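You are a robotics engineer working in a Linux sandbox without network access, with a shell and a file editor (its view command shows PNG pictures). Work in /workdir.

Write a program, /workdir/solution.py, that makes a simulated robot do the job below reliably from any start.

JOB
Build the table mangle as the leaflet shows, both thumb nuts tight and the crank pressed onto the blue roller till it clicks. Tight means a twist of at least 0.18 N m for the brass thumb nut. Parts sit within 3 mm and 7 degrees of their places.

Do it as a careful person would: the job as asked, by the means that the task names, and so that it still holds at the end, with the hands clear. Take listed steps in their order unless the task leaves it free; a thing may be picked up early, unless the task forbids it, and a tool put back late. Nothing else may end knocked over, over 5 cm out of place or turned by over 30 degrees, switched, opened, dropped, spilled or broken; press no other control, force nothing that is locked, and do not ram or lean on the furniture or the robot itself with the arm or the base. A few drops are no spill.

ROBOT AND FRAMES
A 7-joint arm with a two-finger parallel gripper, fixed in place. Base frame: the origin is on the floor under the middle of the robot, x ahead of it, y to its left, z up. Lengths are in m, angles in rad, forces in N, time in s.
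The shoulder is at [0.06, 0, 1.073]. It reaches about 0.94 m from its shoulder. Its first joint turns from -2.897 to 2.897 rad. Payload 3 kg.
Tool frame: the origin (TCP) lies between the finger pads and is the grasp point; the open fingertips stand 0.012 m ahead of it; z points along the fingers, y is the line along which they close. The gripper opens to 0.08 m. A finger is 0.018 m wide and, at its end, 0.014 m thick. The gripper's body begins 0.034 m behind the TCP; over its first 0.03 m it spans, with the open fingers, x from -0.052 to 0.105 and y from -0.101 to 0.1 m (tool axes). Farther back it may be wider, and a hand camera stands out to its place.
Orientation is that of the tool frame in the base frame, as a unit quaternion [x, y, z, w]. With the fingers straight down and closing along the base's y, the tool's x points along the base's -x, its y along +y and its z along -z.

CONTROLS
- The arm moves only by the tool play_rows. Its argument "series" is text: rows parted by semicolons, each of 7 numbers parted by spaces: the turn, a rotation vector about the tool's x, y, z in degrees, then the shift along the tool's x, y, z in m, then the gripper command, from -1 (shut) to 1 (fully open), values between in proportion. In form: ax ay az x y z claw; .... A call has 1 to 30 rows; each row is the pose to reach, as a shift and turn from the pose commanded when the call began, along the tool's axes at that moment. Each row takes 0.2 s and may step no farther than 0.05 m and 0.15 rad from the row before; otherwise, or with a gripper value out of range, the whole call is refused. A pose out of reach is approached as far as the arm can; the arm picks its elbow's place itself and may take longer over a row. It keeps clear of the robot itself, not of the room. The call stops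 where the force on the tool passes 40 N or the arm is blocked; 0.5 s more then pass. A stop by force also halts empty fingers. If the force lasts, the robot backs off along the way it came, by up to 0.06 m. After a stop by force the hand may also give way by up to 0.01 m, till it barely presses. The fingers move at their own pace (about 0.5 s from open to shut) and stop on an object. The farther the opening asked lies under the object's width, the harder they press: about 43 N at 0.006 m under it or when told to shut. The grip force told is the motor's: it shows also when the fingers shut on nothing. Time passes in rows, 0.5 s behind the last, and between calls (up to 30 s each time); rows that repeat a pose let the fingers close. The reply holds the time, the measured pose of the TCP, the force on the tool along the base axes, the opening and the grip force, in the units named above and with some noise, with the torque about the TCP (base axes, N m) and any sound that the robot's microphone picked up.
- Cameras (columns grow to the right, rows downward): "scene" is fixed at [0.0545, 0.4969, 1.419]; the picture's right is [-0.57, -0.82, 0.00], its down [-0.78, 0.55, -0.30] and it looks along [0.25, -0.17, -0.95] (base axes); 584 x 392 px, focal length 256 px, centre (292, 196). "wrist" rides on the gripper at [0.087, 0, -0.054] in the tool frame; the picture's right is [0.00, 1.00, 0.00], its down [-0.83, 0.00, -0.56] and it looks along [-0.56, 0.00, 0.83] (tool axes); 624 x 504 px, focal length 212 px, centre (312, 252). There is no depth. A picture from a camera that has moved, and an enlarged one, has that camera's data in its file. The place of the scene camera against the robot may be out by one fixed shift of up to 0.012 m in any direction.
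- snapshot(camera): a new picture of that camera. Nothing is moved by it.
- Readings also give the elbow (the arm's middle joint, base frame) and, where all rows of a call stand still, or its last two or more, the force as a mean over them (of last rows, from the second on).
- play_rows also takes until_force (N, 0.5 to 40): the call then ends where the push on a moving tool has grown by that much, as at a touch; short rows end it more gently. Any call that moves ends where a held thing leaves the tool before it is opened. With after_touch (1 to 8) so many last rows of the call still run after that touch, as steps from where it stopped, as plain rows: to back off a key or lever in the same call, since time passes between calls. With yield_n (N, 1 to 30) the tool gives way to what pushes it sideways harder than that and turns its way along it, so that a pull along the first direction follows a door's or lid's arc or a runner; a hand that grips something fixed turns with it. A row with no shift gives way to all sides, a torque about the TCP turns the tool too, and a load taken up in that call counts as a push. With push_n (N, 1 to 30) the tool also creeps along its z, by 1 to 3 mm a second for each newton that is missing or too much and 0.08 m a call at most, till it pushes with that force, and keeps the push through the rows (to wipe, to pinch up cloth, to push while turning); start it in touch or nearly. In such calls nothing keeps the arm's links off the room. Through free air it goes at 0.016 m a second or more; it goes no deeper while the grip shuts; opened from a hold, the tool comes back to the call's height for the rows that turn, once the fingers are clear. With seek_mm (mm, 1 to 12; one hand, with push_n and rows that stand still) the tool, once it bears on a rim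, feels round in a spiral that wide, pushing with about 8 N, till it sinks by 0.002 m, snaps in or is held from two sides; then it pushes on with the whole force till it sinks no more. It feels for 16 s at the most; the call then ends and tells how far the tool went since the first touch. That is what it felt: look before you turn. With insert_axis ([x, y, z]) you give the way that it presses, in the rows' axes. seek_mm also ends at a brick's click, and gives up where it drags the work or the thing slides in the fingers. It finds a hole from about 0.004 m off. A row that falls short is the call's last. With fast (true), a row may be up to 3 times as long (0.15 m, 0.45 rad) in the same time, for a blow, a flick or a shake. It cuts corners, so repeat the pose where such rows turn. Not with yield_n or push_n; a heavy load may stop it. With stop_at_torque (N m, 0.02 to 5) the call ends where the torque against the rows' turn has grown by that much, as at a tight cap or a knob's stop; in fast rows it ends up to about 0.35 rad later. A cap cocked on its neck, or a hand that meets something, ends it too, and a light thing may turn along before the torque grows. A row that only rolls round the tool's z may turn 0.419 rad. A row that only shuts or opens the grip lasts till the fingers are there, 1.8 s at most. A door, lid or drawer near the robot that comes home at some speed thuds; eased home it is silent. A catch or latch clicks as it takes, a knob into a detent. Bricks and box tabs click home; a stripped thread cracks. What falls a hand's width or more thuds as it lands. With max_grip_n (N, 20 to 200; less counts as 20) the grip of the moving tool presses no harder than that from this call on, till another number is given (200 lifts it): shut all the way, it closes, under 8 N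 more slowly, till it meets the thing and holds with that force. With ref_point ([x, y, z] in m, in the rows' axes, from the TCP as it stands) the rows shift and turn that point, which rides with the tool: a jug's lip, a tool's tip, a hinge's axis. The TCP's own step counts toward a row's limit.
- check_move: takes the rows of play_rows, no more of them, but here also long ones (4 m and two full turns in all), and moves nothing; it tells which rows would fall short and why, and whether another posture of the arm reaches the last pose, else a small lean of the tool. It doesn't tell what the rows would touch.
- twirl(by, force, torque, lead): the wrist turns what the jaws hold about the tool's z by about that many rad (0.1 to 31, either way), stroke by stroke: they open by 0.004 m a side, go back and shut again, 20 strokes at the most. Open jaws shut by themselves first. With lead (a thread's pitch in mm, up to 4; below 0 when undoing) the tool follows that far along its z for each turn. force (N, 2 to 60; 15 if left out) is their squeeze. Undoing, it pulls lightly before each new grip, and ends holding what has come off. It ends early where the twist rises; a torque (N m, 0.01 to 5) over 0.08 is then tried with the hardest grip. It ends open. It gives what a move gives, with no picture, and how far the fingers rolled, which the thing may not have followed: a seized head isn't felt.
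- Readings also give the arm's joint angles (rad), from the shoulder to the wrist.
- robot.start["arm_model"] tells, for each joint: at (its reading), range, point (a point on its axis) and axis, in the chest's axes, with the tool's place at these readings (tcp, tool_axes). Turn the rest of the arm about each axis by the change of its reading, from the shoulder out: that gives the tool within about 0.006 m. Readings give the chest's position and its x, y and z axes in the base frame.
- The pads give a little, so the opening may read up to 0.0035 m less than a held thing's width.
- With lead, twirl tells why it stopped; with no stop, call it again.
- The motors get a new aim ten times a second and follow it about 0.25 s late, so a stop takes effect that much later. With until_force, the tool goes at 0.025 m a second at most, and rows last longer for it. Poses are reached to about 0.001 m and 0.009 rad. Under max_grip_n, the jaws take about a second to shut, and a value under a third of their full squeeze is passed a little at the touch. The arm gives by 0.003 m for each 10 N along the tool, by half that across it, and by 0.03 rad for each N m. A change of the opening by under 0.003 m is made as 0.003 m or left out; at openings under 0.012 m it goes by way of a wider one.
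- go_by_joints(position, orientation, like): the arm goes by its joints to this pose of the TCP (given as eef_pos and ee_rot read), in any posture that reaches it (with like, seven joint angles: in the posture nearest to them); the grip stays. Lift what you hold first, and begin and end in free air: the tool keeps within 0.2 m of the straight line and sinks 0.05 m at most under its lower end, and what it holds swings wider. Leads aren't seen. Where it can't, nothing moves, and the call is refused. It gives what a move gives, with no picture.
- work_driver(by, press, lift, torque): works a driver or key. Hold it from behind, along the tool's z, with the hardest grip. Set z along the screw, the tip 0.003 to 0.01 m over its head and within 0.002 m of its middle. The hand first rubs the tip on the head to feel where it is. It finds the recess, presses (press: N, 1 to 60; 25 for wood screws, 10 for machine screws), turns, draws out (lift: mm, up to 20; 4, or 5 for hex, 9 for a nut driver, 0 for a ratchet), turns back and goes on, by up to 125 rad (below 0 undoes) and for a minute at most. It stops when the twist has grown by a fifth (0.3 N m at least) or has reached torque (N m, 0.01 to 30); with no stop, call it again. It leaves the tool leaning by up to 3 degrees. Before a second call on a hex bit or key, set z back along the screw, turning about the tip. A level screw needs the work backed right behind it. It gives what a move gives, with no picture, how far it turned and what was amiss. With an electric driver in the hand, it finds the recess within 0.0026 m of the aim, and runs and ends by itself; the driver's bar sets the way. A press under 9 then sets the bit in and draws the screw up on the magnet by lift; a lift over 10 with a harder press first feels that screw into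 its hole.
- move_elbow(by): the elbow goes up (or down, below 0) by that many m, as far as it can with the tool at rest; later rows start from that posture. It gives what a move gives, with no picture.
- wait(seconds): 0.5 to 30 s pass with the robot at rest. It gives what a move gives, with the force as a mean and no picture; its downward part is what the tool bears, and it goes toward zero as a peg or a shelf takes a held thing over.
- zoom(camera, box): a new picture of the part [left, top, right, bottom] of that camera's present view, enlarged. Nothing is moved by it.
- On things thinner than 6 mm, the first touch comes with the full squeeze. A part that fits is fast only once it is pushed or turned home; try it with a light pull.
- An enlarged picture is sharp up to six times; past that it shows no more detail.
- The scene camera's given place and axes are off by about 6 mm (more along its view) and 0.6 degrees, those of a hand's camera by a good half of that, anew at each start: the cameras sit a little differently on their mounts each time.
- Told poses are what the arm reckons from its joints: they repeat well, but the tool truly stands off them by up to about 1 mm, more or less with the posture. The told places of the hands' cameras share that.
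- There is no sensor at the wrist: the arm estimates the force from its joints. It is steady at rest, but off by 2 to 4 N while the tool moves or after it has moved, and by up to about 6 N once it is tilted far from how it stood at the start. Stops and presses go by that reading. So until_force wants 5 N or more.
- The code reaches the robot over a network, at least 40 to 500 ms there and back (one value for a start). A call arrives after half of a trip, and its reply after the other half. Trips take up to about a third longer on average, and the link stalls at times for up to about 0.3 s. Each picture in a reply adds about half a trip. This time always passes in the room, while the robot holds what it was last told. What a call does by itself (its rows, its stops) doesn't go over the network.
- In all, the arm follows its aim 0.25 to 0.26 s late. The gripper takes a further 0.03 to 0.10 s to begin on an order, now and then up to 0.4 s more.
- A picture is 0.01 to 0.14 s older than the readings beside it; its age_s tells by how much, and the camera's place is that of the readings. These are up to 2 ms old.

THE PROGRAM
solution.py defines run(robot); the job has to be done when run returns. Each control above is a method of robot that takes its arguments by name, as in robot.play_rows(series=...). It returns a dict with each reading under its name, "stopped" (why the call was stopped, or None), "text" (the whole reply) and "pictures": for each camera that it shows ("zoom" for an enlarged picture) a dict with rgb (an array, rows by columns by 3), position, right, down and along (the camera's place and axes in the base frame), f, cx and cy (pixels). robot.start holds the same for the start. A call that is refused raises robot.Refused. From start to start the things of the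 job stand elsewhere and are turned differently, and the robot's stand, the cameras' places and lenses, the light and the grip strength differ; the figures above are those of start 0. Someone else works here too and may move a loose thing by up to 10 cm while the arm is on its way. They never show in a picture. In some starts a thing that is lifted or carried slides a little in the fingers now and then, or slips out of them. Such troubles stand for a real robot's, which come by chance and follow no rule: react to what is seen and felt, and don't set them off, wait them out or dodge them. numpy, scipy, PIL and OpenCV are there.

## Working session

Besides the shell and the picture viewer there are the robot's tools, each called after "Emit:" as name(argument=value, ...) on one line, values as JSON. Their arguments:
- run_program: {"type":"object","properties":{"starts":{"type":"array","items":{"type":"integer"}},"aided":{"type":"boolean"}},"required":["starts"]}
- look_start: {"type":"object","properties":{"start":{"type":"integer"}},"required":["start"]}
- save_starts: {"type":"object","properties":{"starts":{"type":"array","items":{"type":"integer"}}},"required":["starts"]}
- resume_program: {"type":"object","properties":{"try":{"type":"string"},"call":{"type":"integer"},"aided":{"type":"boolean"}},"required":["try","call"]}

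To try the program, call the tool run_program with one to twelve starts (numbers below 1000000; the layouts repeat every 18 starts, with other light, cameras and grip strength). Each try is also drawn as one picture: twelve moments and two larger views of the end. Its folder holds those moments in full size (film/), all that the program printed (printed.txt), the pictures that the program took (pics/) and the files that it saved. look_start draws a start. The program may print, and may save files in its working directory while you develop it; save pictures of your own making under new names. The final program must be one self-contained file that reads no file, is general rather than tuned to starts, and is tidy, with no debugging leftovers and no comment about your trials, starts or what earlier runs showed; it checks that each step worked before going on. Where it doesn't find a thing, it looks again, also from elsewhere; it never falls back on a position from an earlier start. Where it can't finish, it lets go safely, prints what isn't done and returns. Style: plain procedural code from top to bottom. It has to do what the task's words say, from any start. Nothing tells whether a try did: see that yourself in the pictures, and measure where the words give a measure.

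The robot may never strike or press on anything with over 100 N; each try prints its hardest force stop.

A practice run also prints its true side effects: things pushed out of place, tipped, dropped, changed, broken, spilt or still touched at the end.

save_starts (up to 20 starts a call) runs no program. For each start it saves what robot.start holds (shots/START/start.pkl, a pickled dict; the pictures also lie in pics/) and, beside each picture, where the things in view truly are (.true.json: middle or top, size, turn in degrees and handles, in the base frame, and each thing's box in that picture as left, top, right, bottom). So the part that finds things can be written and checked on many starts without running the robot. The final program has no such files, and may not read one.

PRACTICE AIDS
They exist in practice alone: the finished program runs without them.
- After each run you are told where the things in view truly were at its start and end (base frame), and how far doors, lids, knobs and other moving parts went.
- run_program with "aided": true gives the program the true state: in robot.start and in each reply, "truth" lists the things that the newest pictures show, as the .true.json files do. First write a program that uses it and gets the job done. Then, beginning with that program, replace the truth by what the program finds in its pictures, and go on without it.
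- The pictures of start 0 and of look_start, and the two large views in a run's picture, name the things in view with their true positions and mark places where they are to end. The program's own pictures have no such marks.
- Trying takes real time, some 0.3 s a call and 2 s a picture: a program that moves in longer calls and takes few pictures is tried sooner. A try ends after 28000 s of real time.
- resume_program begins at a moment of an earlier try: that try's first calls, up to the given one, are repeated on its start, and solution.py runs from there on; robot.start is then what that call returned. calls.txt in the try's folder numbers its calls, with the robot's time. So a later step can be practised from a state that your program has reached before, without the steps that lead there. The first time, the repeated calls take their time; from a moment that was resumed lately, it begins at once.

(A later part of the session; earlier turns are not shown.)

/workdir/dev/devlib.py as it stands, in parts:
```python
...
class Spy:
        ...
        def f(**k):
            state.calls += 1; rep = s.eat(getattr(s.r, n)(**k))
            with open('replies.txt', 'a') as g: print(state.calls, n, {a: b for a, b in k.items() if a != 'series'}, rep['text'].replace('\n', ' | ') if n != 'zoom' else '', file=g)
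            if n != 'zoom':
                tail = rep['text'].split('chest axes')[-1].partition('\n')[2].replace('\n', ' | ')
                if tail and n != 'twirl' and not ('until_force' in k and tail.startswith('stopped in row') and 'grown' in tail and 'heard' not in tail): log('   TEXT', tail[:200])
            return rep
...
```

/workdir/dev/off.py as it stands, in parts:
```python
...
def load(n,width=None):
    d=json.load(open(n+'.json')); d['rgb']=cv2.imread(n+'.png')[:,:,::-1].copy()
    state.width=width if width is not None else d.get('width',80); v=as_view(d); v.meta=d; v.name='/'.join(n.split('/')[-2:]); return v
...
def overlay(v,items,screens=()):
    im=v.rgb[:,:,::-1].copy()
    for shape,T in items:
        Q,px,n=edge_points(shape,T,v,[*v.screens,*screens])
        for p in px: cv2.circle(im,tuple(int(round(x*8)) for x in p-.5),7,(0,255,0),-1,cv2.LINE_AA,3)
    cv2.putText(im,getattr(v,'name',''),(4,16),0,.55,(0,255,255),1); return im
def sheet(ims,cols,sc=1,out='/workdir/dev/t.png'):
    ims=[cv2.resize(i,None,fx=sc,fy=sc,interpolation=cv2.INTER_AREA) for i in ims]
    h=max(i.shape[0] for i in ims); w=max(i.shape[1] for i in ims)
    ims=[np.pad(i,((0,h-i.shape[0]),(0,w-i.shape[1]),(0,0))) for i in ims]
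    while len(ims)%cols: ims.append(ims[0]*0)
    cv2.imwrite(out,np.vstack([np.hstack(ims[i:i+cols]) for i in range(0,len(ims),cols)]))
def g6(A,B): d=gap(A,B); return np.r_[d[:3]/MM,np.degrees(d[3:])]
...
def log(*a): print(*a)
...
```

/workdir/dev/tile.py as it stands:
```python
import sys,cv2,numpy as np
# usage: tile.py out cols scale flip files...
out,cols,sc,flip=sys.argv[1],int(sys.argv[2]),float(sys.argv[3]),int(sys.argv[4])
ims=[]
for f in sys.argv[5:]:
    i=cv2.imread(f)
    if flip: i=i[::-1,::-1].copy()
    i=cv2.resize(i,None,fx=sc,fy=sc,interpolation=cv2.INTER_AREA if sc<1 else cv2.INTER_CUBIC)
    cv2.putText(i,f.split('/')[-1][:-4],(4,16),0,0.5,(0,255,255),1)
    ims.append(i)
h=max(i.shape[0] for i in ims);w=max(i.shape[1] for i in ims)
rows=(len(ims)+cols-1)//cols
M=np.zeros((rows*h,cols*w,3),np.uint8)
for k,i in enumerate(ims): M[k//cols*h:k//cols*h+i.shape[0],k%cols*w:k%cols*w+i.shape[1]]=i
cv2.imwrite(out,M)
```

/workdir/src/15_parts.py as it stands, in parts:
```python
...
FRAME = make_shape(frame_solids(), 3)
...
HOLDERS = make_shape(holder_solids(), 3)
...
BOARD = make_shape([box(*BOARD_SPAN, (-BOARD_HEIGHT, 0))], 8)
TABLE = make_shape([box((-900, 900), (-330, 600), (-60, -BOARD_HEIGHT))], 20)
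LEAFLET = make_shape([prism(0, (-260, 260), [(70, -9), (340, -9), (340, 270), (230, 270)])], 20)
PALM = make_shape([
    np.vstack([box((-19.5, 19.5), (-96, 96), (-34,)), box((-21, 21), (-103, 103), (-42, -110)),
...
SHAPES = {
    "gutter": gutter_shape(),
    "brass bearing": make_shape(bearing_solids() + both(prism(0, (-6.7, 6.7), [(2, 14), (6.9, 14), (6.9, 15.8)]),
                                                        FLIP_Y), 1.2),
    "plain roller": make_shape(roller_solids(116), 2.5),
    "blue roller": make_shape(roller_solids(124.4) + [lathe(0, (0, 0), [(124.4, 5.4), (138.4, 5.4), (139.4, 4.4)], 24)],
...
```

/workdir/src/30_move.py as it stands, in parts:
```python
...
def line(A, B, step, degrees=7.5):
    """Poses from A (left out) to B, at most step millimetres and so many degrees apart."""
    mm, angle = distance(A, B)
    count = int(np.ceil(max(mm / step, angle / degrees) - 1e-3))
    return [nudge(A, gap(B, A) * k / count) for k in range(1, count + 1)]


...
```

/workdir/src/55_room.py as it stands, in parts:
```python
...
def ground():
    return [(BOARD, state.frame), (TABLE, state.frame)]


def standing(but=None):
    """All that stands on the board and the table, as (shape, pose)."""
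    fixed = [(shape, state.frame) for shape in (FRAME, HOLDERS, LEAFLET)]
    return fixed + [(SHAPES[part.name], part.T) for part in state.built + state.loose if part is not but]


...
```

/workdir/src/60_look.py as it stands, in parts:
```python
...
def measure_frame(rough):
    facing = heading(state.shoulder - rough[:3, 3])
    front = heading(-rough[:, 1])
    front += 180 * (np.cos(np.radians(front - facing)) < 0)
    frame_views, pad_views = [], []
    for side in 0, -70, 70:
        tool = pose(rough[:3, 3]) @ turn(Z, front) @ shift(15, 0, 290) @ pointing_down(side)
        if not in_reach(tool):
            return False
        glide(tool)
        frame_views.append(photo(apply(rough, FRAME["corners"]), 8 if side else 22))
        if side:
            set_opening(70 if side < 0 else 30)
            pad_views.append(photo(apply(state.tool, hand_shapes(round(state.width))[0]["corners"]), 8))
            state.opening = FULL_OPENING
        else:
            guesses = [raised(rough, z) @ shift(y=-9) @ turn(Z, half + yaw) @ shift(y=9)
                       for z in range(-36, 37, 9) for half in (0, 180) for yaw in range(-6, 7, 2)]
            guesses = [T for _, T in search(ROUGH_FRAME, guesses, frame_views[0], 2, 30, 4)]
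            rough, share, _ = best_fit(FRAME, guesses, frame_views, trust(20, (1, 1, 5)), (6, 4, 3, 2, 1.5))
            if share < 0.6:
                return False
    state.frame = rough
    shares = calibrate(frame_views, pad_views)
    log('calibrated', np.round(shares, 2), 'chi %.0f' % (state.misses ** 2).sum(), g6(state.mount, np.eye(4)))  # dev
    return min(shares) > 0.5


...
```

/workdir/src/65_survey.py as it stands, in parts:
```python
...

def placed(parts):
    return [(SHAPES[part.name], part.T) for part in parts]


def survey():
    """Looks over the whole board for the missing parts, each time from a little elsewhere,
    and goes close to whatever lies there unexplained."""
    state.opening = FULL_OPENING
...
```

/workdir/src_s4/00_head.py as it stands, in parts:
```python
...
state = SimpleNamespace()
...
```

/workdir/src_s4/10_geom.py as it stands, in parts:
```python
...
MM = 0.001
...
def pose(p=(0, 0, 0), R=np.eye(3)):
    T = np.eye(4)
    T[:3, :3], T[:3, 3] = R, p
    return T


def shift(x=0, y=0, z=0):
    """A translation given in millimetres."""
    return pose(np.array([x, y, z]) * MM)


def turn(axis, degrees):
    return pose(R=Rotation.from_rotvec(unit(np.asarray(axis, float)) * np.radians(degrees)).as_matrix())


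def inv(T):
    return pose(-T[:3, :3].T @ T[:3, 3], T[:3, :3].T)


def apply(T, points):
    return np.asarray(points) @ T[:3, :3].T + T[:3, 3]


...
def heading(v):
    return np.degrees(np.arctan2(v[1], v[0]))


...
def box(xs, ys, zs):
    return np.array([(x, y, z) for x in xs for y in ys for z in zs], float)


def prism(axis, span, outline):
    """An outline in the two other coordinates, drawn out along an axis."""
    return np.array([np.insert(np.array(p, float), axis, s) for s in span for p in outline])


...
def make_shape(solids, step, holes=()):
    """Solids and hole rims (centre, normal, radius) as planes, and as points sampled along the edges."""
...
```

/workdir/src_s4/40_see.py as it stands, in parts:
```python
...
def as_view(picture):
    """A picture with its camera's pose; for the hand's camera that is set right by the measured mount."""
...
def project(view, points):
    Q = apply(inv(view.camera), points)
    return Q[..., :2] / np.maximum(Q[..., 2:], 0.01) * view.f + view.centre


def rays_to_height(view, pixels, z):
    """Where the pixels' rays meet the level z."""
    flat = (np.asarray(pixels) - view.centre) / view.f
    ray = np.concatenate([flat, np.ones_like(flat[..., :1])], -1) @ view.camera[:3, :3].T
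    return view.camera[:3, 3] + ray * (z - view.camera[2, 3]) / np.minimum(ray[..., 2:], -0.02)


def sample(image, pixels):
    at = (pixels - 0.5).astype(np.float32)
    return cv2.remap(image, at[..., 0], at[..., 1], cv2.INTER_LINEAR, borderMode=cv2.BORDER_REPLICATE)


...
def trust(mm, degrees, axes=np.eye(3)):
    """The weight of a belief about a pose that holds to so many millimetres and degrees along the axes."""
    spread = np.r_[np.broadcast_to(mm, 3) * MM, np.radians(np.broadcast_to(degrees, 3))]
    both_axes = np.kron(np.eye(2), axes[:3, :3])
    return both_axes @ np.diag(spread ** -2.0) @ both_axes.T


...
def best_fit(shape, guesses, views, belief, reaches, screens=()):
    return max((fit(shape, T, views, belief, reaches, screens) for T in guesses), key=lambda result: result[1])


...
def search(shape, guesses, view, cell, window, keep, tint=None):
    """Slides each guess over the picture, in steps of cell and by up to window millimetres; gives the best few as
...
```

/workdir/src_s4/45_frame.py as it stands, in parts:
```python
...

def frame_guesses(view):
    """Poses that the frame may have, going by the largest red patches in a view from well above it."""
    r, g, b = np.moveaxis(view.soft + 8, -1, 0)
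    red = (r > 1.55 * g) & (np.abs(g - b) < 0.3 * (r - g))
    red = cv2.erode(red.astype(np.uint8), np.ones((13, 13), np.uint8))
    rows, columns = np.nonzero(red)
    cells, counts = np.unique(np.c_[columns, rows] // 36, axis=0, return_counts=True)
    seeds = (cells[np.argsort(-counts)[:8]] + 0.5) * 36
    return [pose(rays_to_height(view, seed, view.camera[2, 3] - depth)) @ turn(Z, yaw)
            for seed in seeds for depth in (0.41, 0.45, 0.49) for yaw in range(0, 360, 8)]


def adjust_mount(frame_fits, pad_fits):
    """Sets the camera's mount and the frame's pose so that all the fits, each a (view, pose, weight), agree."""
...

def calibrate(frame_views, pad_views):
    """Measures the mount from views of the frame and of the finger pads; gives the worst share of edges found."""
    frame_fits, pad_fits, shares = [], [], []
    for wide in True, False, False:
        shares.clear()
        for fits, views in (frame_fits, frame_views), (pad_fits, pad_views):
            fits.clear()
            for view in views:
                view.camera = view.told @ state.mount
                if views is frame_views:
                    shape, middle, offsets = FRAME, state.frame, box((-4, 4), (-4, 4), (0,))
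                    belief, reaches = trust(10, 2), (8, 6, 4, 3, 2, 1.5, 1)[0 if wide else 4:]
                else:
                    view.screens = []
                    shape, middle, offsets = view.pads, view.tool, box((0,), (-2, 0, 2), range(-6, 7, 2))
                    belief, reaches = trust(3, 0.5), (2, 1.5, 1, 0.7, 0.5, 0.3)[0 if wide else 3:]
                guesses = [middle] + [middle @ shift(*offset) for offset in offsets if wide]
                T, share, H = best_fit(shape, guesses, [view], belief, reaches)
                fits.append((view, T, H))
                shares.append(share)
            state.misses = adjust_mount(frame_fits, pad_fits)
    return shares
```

View /workdir/runs/027_start11/film.png

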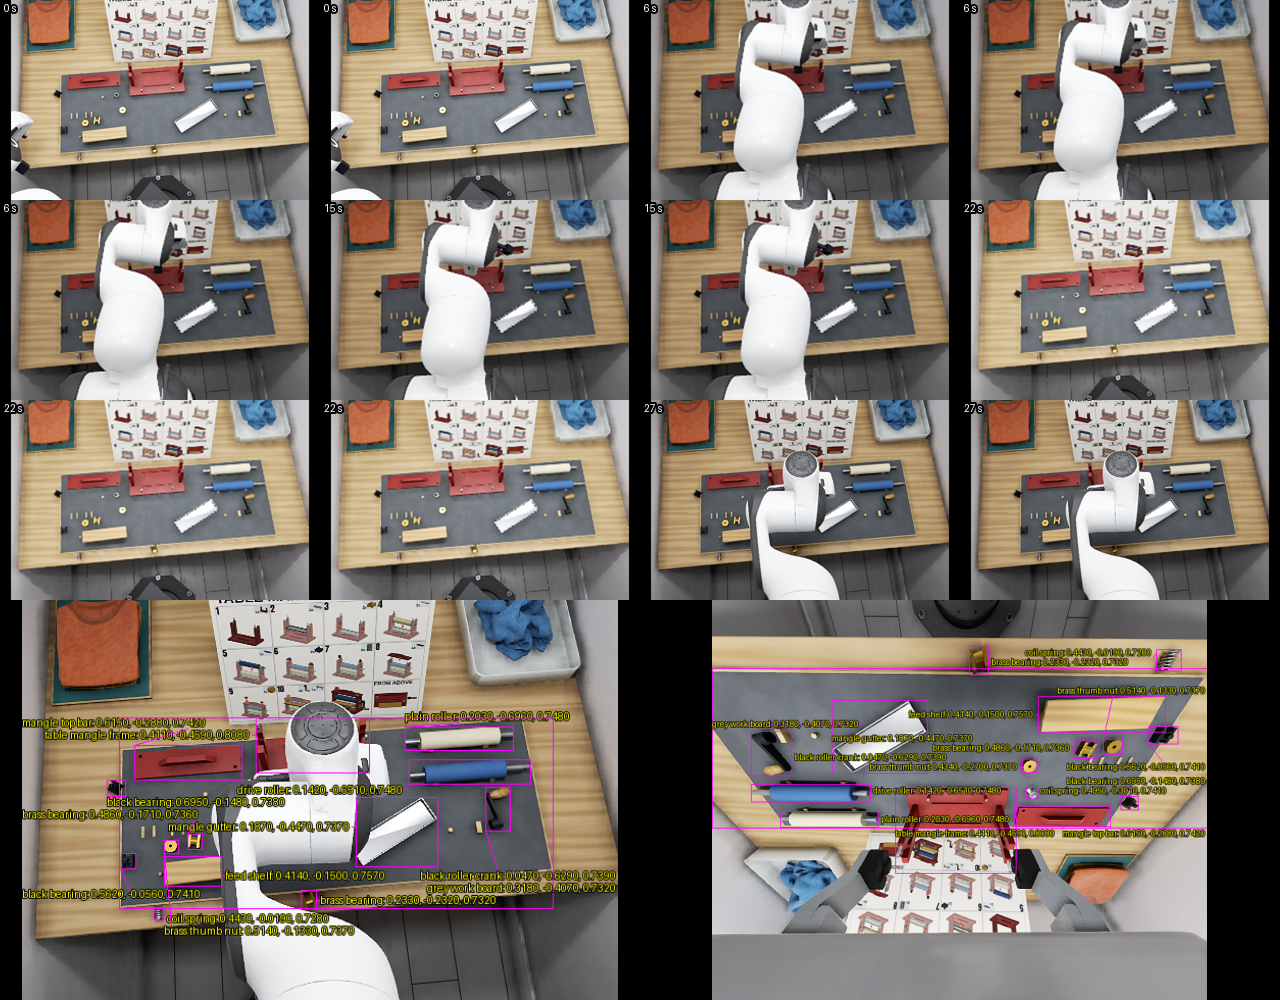

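```bash
cd /workdir && python dev/tile.py dev/t.png 3 0.75 0 shots/11/pics/000_scene.png shots/11/pics/000_wrist.png shots/2/pics/000_scene.png shots/17/pics/000_scene.png shots/17/pics/000_wrist.png shots/3/pics/000_scene.png; ls runs/027_start11/pics; grep -h -c "leant" runs/*/replies.txt | tr '\n' ' '; grep -l "leant" runs/*/replies.txt
```

```text
000_scene.json
000_scene.png
000_wrist.json
000_wrist.png
002_zoom.json
002_zoom.png
005_zoom.json
005_zoom.png
007_zoom.json
007_zoom.png
009_zoom.json
009_zoom.png
012_zoom.json
012_zoom.png
014_zoom.json
014_zoom.png
0 0 0 0 0 0 0 0 0 0 0 0 0 0 0 0 0 0 0 0 0 0 0 0 0 0 0 2 0 0 runs/027_start11/replies.txt
```

View /workdir/dev/t.png

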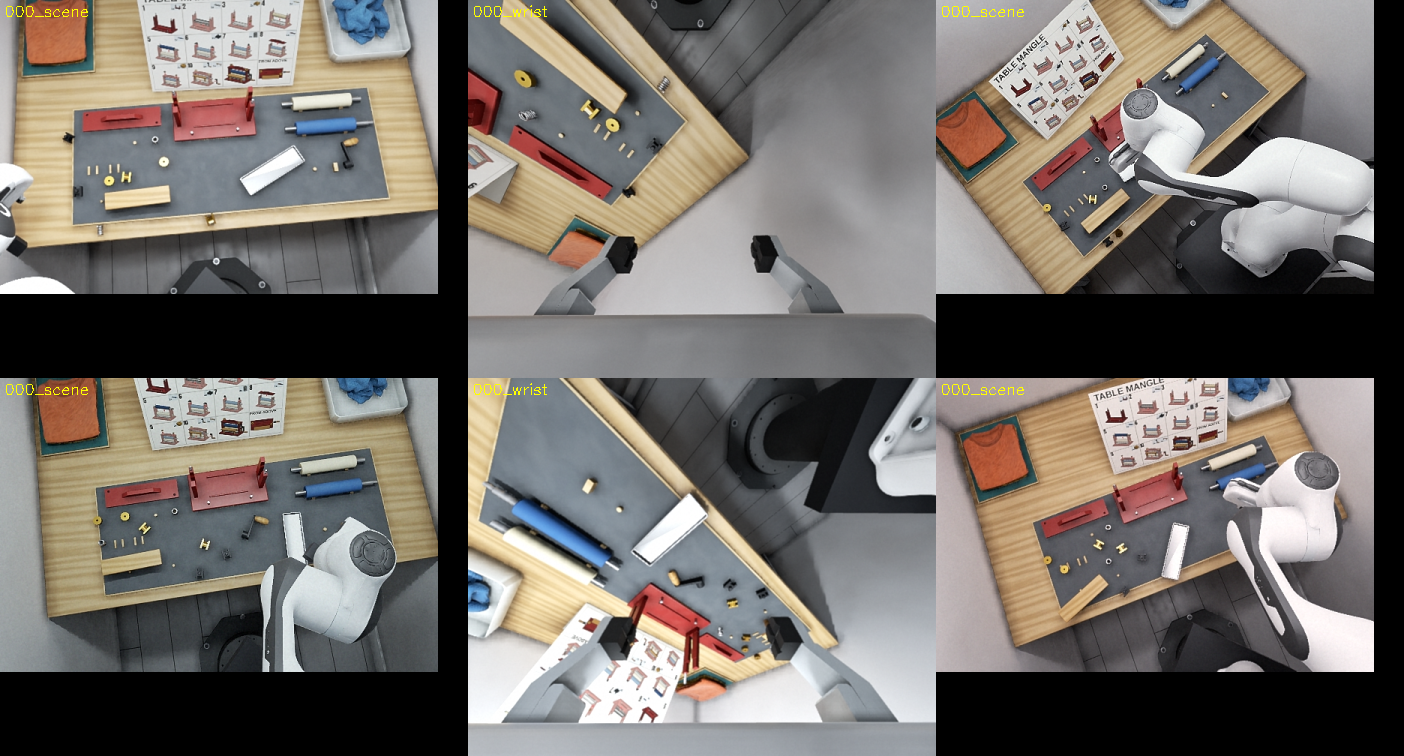

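```bash
cd /workdir && cat > dev/o_wall.py <<'EOF'
exec(open('/workdir/dev/off.py').read())
ims=[]
for s in map(int,sys.argv[1:]):
    st=pickle.load(open(f'shots/{s}/start.pkl','rb')); p=st['pictures']['scene']
    F=[t for t in json.load(open(f'shots/{s}/pics/000_scene.true.json'))['things'] if 'frame' in t['name']][0]
    fr=pose([*F['centre'][:2],.729])@turn(Z,F['yaw'])@shift(0,9,0)
    state.width=80; v=as_view(p)
    xs=np.arange(-750,800,2.5); ys=np.arange(600,-750,-2.5)
    P=np.stack(np.meshgrid(xs,ys),-1); P=np.concatenate([P,np.full_like(P[...,:1],-9)],-1)*MM
    im=sample(v.rgb,project(v,apply(fr,P)))[:,:,::-1].copy()
    for x in range(-700,800,100): cv2.line(im,(int((x+750)/2.5),0),(int((x+750)/2.5),540),(0,255,0) if x else (0,0,255),1)
    for y in range(-700,600,100): cv2.line(im,(0,int((600-y)/2.5)),(620,int((600-y)/2.5)),(0,255,0) if y else (0,0,255),1)
    # floor lines of walls at x=-560, 620
    for x in (-560,620):
        q=project(v,apply(fr,np.array([[x,y,-729] for y in range(-900,0,50)])*MM)); q=apply(inv(fr),rays_to_height(v,q,.72))/MM
        for a,b,_ in q: cv2.circle(im,(int((a+750)/2.5),int((600-b)/2.5)),2,(255,0,255),-1)
    ims.append(im)
sheet(ims,2,1)
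EOF
python dev/o_wall.py 11 17 3 6
```

```text
(no output)
```

View /workdir/dev/t.png

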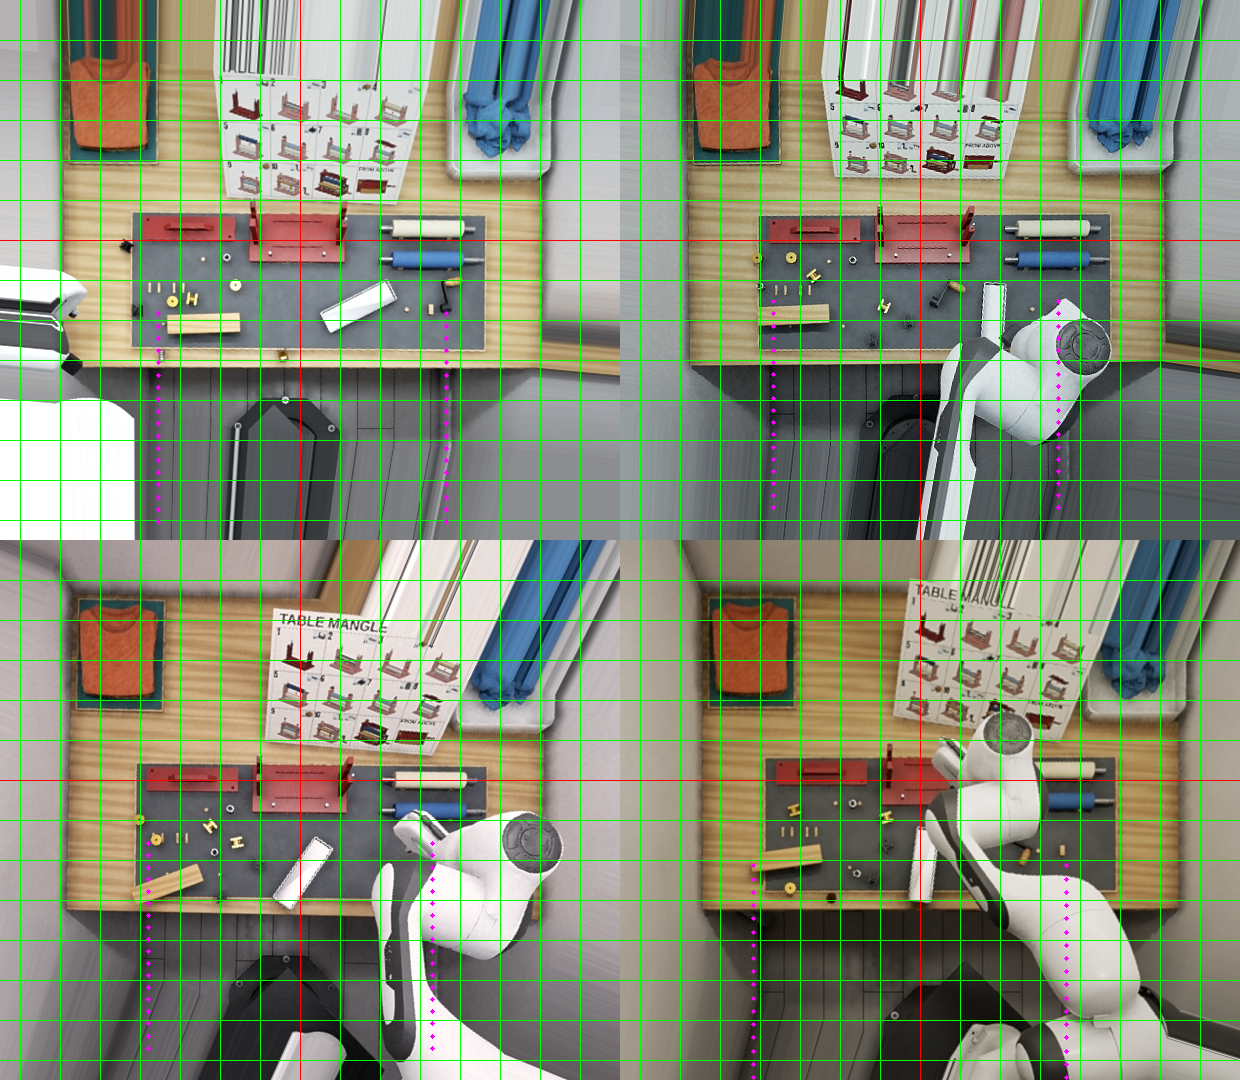

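```bash
cd /workdir && cat dev/o_cal.py; cat > dev/o_c11.py <<'EOF'
exec(open('/workdir/dev/off.py').read())
d=sys.argv[1]; state.mount=np.eye(4)
import re
W={int(l.split()[0]):float(re.search(r'grip_width: ([\d.]+)',l).group(1))*1000 for l in open(d+'/replies.txt') if 'grip_width' in l}
fs=sorted(glob.glob(d+'/pics/*_zoom.json'))[1:6]
V=[load(f[:-5],W[max(k for k in W if k<int(f.split('/')[-1][:3]))]) for f in fs]
print([f[-13:] for f in fs])
FV=[V[0],V[1],V[3]]; PV=[V[2],V[4]]
state.frame=pose([*map(float,sys.argv[2:4]),.729])@turn(Z,float(sys.argv[4]))@shift(0,9,0)
print(calibrate(FV,PV),g6(state.mount,np.eye(4)),(state.misses**2).sum())
for v in V: v.camera=v.told@state.mount
sheet([overlay(v,[(FRAME,state.frame)]) for v in FV]+[overlay(v,[(v.pads,v.tool)]) for v in PV],3,.8)
EOF
python dev/o_c11.py runs/027_start11 0.411 -0.459 -135; grep -A4 "= 3 plain" runs/027_start3/log.txt | cut -c1-150; grep -m3 -B3 "match None" runs/027_start2/log.txt | cut -c1-150;  grep -B3 -m2 "TROUBLE" runs/027_start2/log.txt | cut -c1-150
```

```text
exec(open('/workdir/dev/off.py').read())
for d in sorted(glob.glob('data/*')):
    state.mount=np.eye(4); F=true_frame(d); t=time.time(); v=load(d+'/over')
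    G=search(ROUGH_FRAME,frame_guesses(v),v,4,50,6)
    T,sh,H=best_fit(FRAME,G,[v],trust(30,[.3,.3,8]),(14,12,10,8,6,6)); print(d,'spot %.2f'%sh,g6(T,F),'%.1fs'%(time.time()-t))
    fv=[load(d+f'/cal{i}') for i in range(3)]; pv=[load(d+f'/fing{i}') for i in (70,30)]
    G=search(ROUGH_FRAME,[raised(T,z)@shift(0,-9,0)@turn(Z,a+b)@shift(0,9,0) for z in range(-36,37,9) for a in (0,180) for b in range(-6,7,2)],fv[0],2,30,4)
    T,sh,H=best_fit(FRAME,G,fv[:1],trust(20,[1,1,5]),(6,4,3,2,1.5))
    state.frame=T; sh2=calibrate(fv,pv)
    print('   %.2f'%sh,np.array(sh2),'M',g6(state.mount,np.eye(4)),'F',g6(state.frame,F),'chi %.1f'%(state.misses**2).sum(),'%.1fs'%(time.time()-t))
    np.save(f'dev/cal/{d[5:]}.npy',[state.mount,state.frame])
['005_zoom.json', '007_zoom.json', '009_zoom.json', '012_zoom.json', '014_zoom.json']
[np.float64(0.8463127478884336), np.float64(0.8028776978417266), np.float64(0.8356736071220863), np.float64(0.6372209383758983), np.float64(0.16328459210915142)] [ 4.79 -0.74 -7.28  0.56  0.36 -0.05] 20.851532336312495
[146] ===== 3 plain roller
[150]    plain roller u e0.92 c0.91 lean 0
[150] match None 0.55 [316.  14.  19.] None truth plain roller T90 [ 1.5 -1.6  0.1]
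[154]    plain roller u e0.89 c0.94 lean 0
[154] match None 0.55 [316.  14.  19.] None truth plain roller T90 [ 1.5 -1.6  0.1]
[38] spot [-277. -295.   -1.] len 30 area 534 ['thumb nut']
[42]    thumb nut u e0.41 c1.00 lean 0
[42]    thumb nut a e0.47 c1.00 lean 9
[42] match None 0.55 [-277. -295.   -1.] None truth thumb nut T42 [-1.   2.8 -1.9]
--
[50] spot [-177.  -59.    8.] len 28 area 167 ['spring']
[54]    spring u e0.84 c0.90 lean 0
[54]    spring a e0.81 c0.88 lean 19
[54] match None 0.55 [-177.  -59.    8.] None truth spring T0 [ 2.2  8.2 -3.9]
[54] spot [218.  -1.   8.] len 49 area 135 ['spring']
[58]    spring u e0.37 c1.00 lean 7
[58]    spring a e0.52 c1.00 lean 83
[58] match None 0.55 [218.  -1.   8.] None truth plain roller T90 [-12.8  97.6 -10.9]
[158] match None 0.55 [-261. -222.   26.] None truth feed shelf T0 [-1.3  0.9 -2.1]
[162]    feed shelf u e0.94 c1.00 lean 0
[162] match None 0.55 [-261. -222.   26.] None truth feed shelf T0 [-1.3  0.9 -2.1]
[162] TROUBLE the feed shelf is no longer where it was
--
[190] match None 0.55 [-261. -221.   28.] None truth feed shelf T0 [-0.3  1.1 -0.2]
[194]    feed shelf u e0.85 c1.00 lean 0
[194] match None 0.55 [-261. -221.   28.] None truth feed shelf T0 [-0.3  1.1 -0.2]
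[194] TROUBLE the feed shelf is no longer where it was
```

View /workdir/dev/t.png

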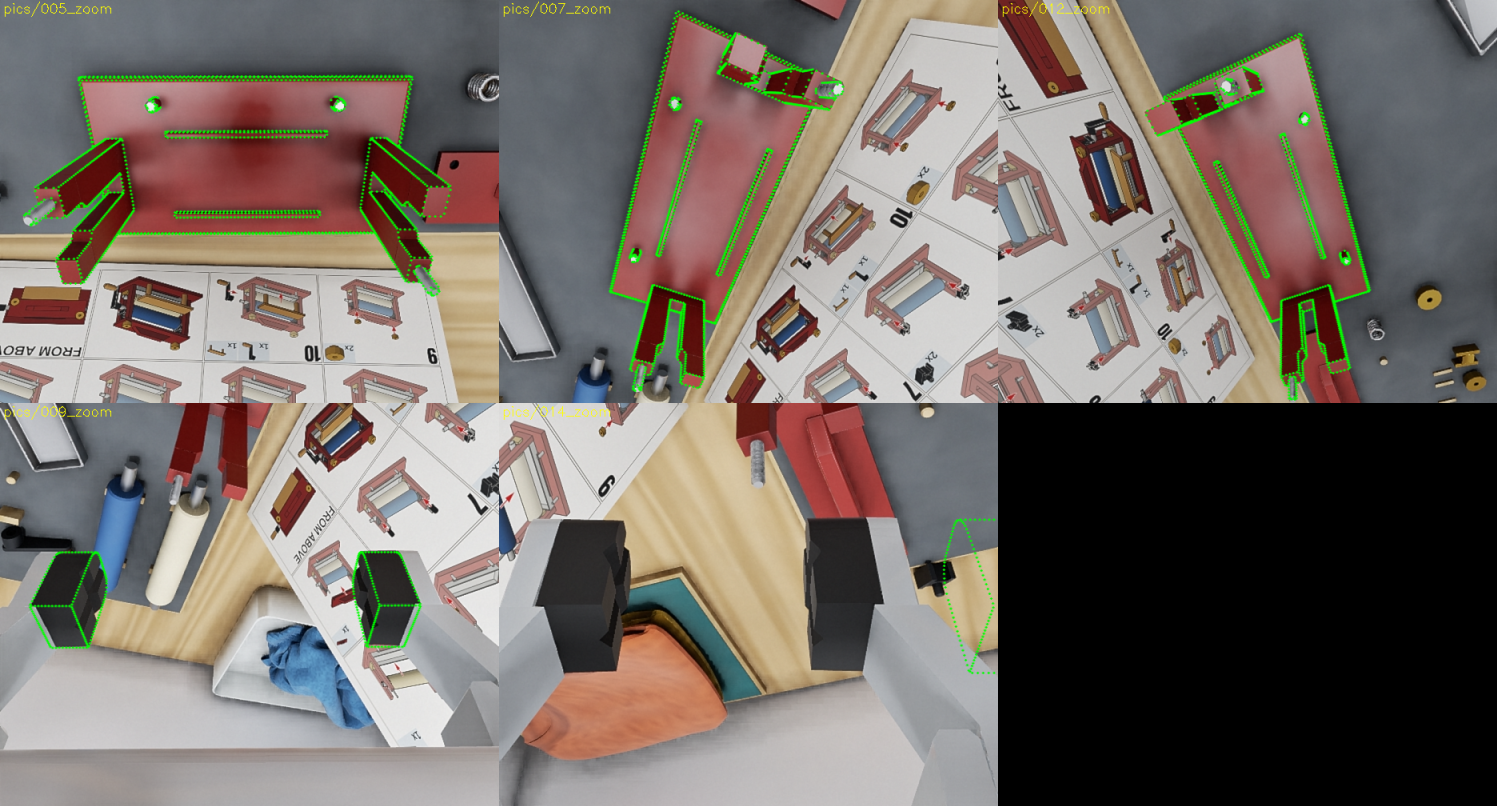

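```bash
cd /workdir && cut -c1-110 runs/027_start11/calls.txt | head -20; cut -c1-60 runs/027_start11/replies.txt; sed -i 's/^V=.*/V=[load(f[:-5],w) for f,w in zip(fs,(80,80,70,80,30))]/' dev/o_c11.py; python dev/o_c11.py runs/027_start11 0.411 -0.459 -135
```

```text
1 1.4 s play_rows
2 1.5 s zoom
3 6.3 s play_rows
4 6.4 s zoom
5 9.5 s play_rows
6 9.5 s zoom
7 10.6 s play_rows
8 10.6 s zoom
9 15.1 s play_rows
10 15.2 s zoom
11 16.2 s play_rows
12 16.3 s zoom
13 22.5 s play_rows
14 27.4 s play_rows
1 play_rows {} t: 1.4 | eef_pos: [0.5197, 0.0003, 1.1229] | 
2 zoom {'camera': 'wrist', 'box': [16, 2, 608, 481]} 
3 play_rows {} t: 6.3 | eef_pos: [0.4172, -0.4651, 1.0107] |
4 zoom {'camera': 'wrist', 'box': [180, 93, 438, 301]} 
5 play_rows {} t: 9.5 | eef_pos: [0.4064, -0.4643, 1.0141] |
6 zoom {'camera': 'wrist', 'box': [190, 58, 484, 296]} 
7 play_rows {} t: 10.6 | eef_pos: [0.4063, -0.4644, 1.0141] 
8 zoom {'camera': 'wrist', 'box': [179, 235, 445, 450]} 
9 play_rows {} t: 15.1 | eef_pos: [0.4067, -0.4652, 1.0144] 
10 zoom {'camera': 'wrist', 'box': [135, 58, 440, 304]} 
11 play_rows {} t: 16.2 | eef_pos: [0.4067, -0.4652, 1.0144]
12 zoom {'camera': 'wrist', 'box': [230, 276, 394, 409]} 
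13 play_rows {} t: 22.5 | eef_pos: [0.3854, 0.2801, 1.1167] 
14 play_rows {} t: 27.4 | eef_pos: [0.2988, -0.3475, 1.0109]
['005_zoom.json', '007_zoom.json', '009_zoom.json', '012_zoom.json', '014_zoom.json']
[np.float64(0.8477688038138954), np.float64(0.797841726618705), np.float64(0.8618314537096194), np.float64(0.714362031314522), np.float64(0.8020168788912267)] [ 5.32 -0.41 -7.2   0.57  0.17  0.22] 21.553073363756752
```

View /workdir/dev/t.png

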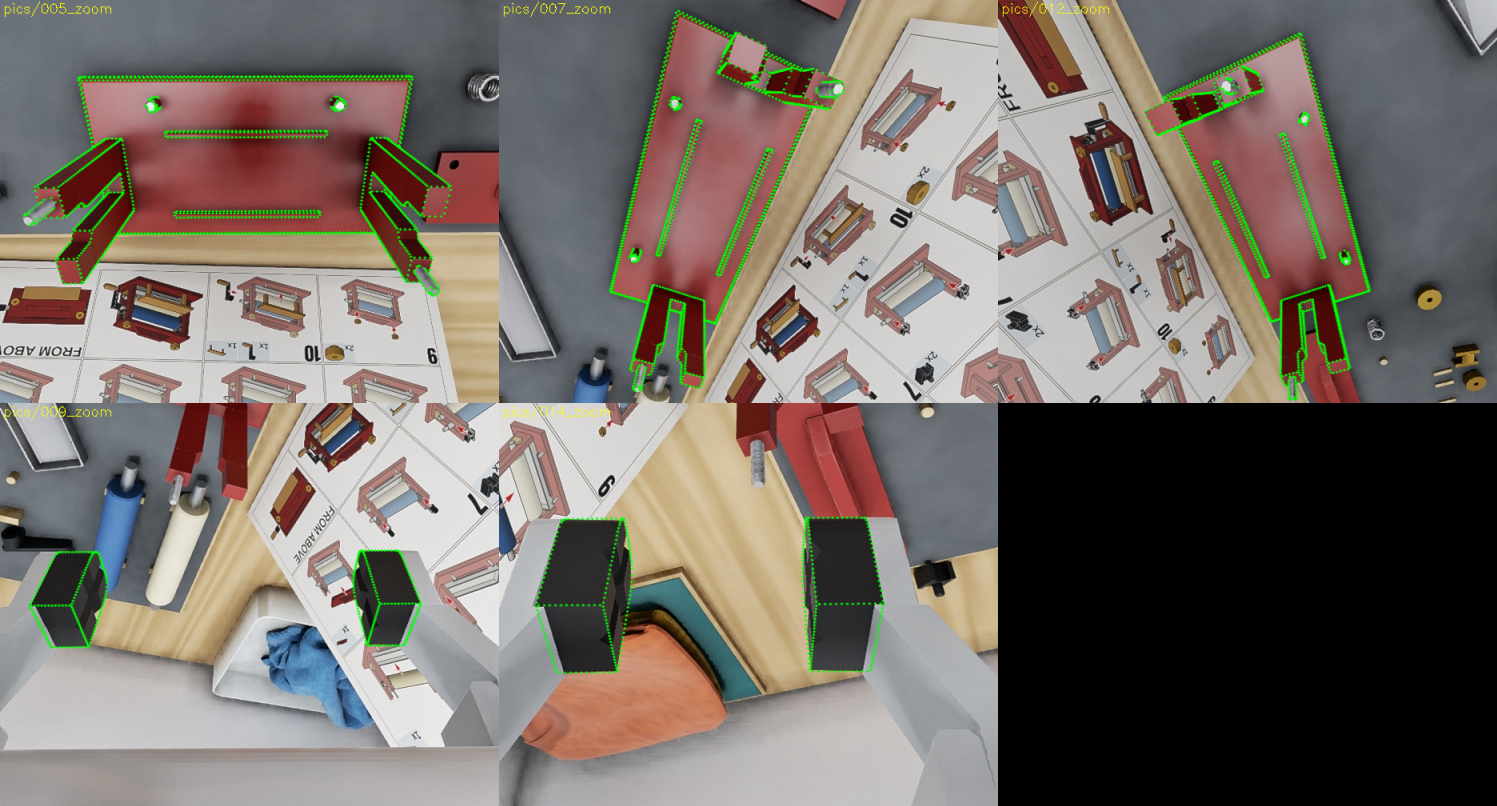

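```bash
cd /workdir && cat > dev/ed.py <<'EOF'
def sub(path, old, new, count=1):
    path = '/workdir/src/' + [f for f in __import__('os').listdir('/workdir/src') if f.startswith(path)][0]
    s = open(path).read()
    assert old in s, (path, old)
    open(path, 'w').write(s.replace(old, new, count))
def cut(path, first, last, new):
    path = '/workdir/src/' + [f for f in __import__('os').listdir('/workdir/src') if f.startswith(path)][0]
    s = open(path).read(); a = s.index(first); b = s.index(last, a) if last else len(s)
    open(path, 'w').write(s[:a] + new + s[b:])
EOF
python - <<'EOF'
exec(open('/workdir/dev/ed.py').read())
sub('15', '''LEAFLET = make_shape([prism(0, (-260, 260), [(70, -9), (340, -9), (340, 270), (230, 270)])], 20)
''', '''WALLS = [make_shape([box(xs, (-1200, 600), (-60, 900))], 300) for xs in ((-660, -560), (580, 680))]
BACKDROP = make_shape([prism(0, (-260, 480), [(70, -9), (340, -9), (340, 270), (230, 270)]),
                       box((350, 620), (125, 400), (-9, 90)), box((-580, -340), (165, 460), (-9, 50))], 20)
''')
sub('55', '''    return [(BOARD, state.frame), (TABLE, state.frame)]
''', '''    """The board, the table, the walls at its ends and what stands behind the board."""
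    return [(shape, state.frame) for shape in (BOARD, TABLE, BACKDROP, *WALLS)]
''')
sub('55', '''    fixed = [(shape, state.frame) for shape in (FRAME, HOLDERS, LEAFLET)]
    return fixed + [(SHAPES[part.name], part.T) for part in state.built + state.loose if part is not but]
''', '''    return placed(part for part in state.built + state.loose if part is not but) + [
        (FRAME, state.frame), (HOLDERS, state.frame)]
''')
sub('55', '''def standing(but=None):
    """All that stands on the board and the table, as (shape, pose)."""
''', '''def placed(parts):
    return [(SHAPES[part.name], part.T) for part in parts]


def standing(but=None):
    """The parts, the frame and the board's holders, as (shape, pose)."""
''')
sub('65', '''def placed(parts):
    return [(SHAPES[part.name], part.T) for part in parts]


''', '')
cut('45', 'def calibrate(', None, '''def calibrate(frame_views, pad_views):
    """Measures the mount from views of the frame and of the finger pads; gives the worst share of edges found."""
    frame_fits, pad_fits = [], []
    for wide in (True, True, False, False) * 2:
        shares = []
        for fits, views in (frame_fits, frame_views), (pad_fits, pad_views):
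            fits.clear()
            for view in views:
                view.camera = view.told @ state.mount
                if views is frame_views:
                    shape, middle, offsets = FRAME, state.frame, box((-4, 4), (-4, 4), (0,))
                    belief, reaches = trust(10, 2), (8, 6, 4, 3, 2, 1.5, 1)[0 if wide else 4:]
                else:
                    view.screens = []
                    shape, middle, offsets = view.pads, view.tool, box((-3, 3), (-2, 0, 2), range(-8, 9, 2))
                    belief, reaches = trust(3, 0.5), (2, 1.5, 1, 0.7, 0.5, 0.3)[0 if wide else 3:]
                guesses = [middle] + [middle @ shift(*offset) for offset in offsets if wide]
                T, share, H = best_fit(shape, guesses, [view], belief, reaches)
                fits.append((view, T, H))
                shares.append(share)
            misses = adjust_mount(frame_fits, pad_fits)
        log('calibrated', np.round(shares, 2), 'chi %.0f' % (misses ** 2).sum(), g6(state.mount, np.eye(4))) if not wide else None  # dev
    return min(shares)
''')
sub('45', 'for wide in (True, True, False, False) * 2:', 'for wide in True, True, True, False, False:')
sub('60', '''    shares = calibrate(frame_views, pad_views)
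    log('calibrated', np.round(shares, 2), 'chi %.0f' % (state.misses ** 2).sum(), g6(state.mount, np.eye(4)))  # dev
    return min(shares) > 0.5
''', '''    return calibrate(frame_views, pad_views) > 0.5
''')
sub('45', '''    r, g, b = np.moveaxis(view.soft + 8, -1, 0)
    red = (r > 1.55 * g) & (np.abs(g - b) < 0.3 * (r - g))
    red = cv2.erode(red.astype(np.uint8), np.ones((13, 13), np.uint8))
    rows, columns = np.nonzero(red)
''', '''    rows, columns = np.nonzero(red_patches(view, 13))
''')
sub('45', '''def frame_guesses(view):''', '''def red_patches(view, size):
    """The pixels that have the frame's red all round them."""
    r, g, b = np.moveaxis(view.soft + 8, -1, 0)
    red = (r > 1.55 * g) & (np.abs(g - b) < 0.3 * (r - g))
    return cv2.erode(red.astype(np.uint8), np.ones((size, size), np.uint8)) > 0


def bench_heading(pictures):
    """In which direction from the shoulder the red parts lie, going by the first pictures."""
    points = [state.tool[:3, 3]]
    for view in map(as_view, pictures.values()):
        pixels = np.argwhere(red_patches(view, 3))[:, ::-1]
        points += list(rays_to_height(view, pixels, state.shoulder[2] - 0.32))
    return np.mean(np.percentile([heading(point - state.shoulder) for point in points], (2, 70)))


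def frame_guesses(view):''')
EOF
cat > dev/o_head.py <<'EOF'
exec(open('/workdir/dev/off.py').read())
for s in range(18):
    st=pickle.load(open(f'shots/{s}/start.pkl','rb')); state.width=80; state.tool=pose(st['eef_pos'])
    F=[t for t in json.load(open(f'shots/{s}/pics/000_scene.true.json'))['things'] if 'frame' in t['name']][0]
    v=as_view(st['pictures']['scene'])
    print(s,'%.0f'%bench_heading(st['pictures']),'true %.0f'%heading(F['centre']-state.shoulder),red_patches(v,3).sum(), 'hand %.0f'%heading(st['eef_pos']-state.shoulder), (apply(inv(pose([*F['centre'][:2],.729])@turn(Z,F['yaw'])),st['eef_pos'])/MM).round())
EOF
python dev/o_head.py; python dev/o_c11.py runs/027_start11 0.416 -0.452 -134; ls runs/027_start2/close* | head -4; python dev/tile.py dev/t.png 3 0.8 0 runs/027_start2/close042_0.png runs/027_start2/close042_1.png runs/027_start2/s042.jpg runs/027_start3/s058.jpg runs/027_start3/s038.jpg runs/027_start3/s022.jpg
```

```text
0 53 true 51 5113 hand 96 [-230. -428.  282.]
1 48 true 47 5282 hand 48 [  -7. -153.  266.]
2 5 true 3 3144 hand 19 [ -87. -218.  341.]
3 49 true 50 5061 hand 27 [ 202. -226.  321.]
4 58 true 62 5522 hand 32 [ 271. -143.  303.]
5 45 true 50 6164 hand 16 [ 270. -297.  278.]
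6 61 true 59 3379 hand 58 [  50. -159.  320.]
7 0 true -0 5372 hand -39 [ 251. -298.  269.]
8 51 true 47 2397 hand 56 [ -64. -168.  286.]
9 44 true 42 8515 hand 73 [-283. -144.  269.]
10 51 true 50 5240 hand 79 [-139. -368.  271.]
11 -46 true -53 6722 hand 6 [-444. -271.  308.]
12 48 true 47 5856 hand 28 [ 145. -257.  321.]
13 56 true 55 4674 hand 41 [ 155. -212.  338.]
14 54 true 57 3827 hand 36 [ 187. -137.  258.]
15 48 true 51 5675 hand 22 [ 239. -279.  272.]
16 42 true 42 4913 hand 1 [ 213. -373.  341.]
17 -46 true -48 4421 hand -75 [ 158. -289.  281.]
['005_zoom.json', '007_zoom.json', '009_zoom.json', '012_zoom.json', '014_zoom.json']
calibrated [0.86 0.8  0.86 0.72 0.8 ] chi 23 [ 5.13 -0.33 -7.22  0.61  0.3   0.29]
calibrated [0.85 0.84 0.87 0.72 0.8 ] chi 25 [ 5.05 -0.29 -7.24  0.63  0.35  0.3 ]
runs/027_start2/close022_0.json
runs/027_start2/close022_0.png
runs/027_start2/close022_1.json
runs/027_start2/close022_1.pngTraceback (most recent call last):
  File "/workdir/dev/o_c11.py", line 10, in <module>
    print(calibrate(FV,PV),g6(state.mount,np.eye(4)),(state.misses**2).sum())
                                                      ^^^^^^^^^^^^
AttributeError: 'types.SimpleNamespace' object has no attribute 'misses'
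```

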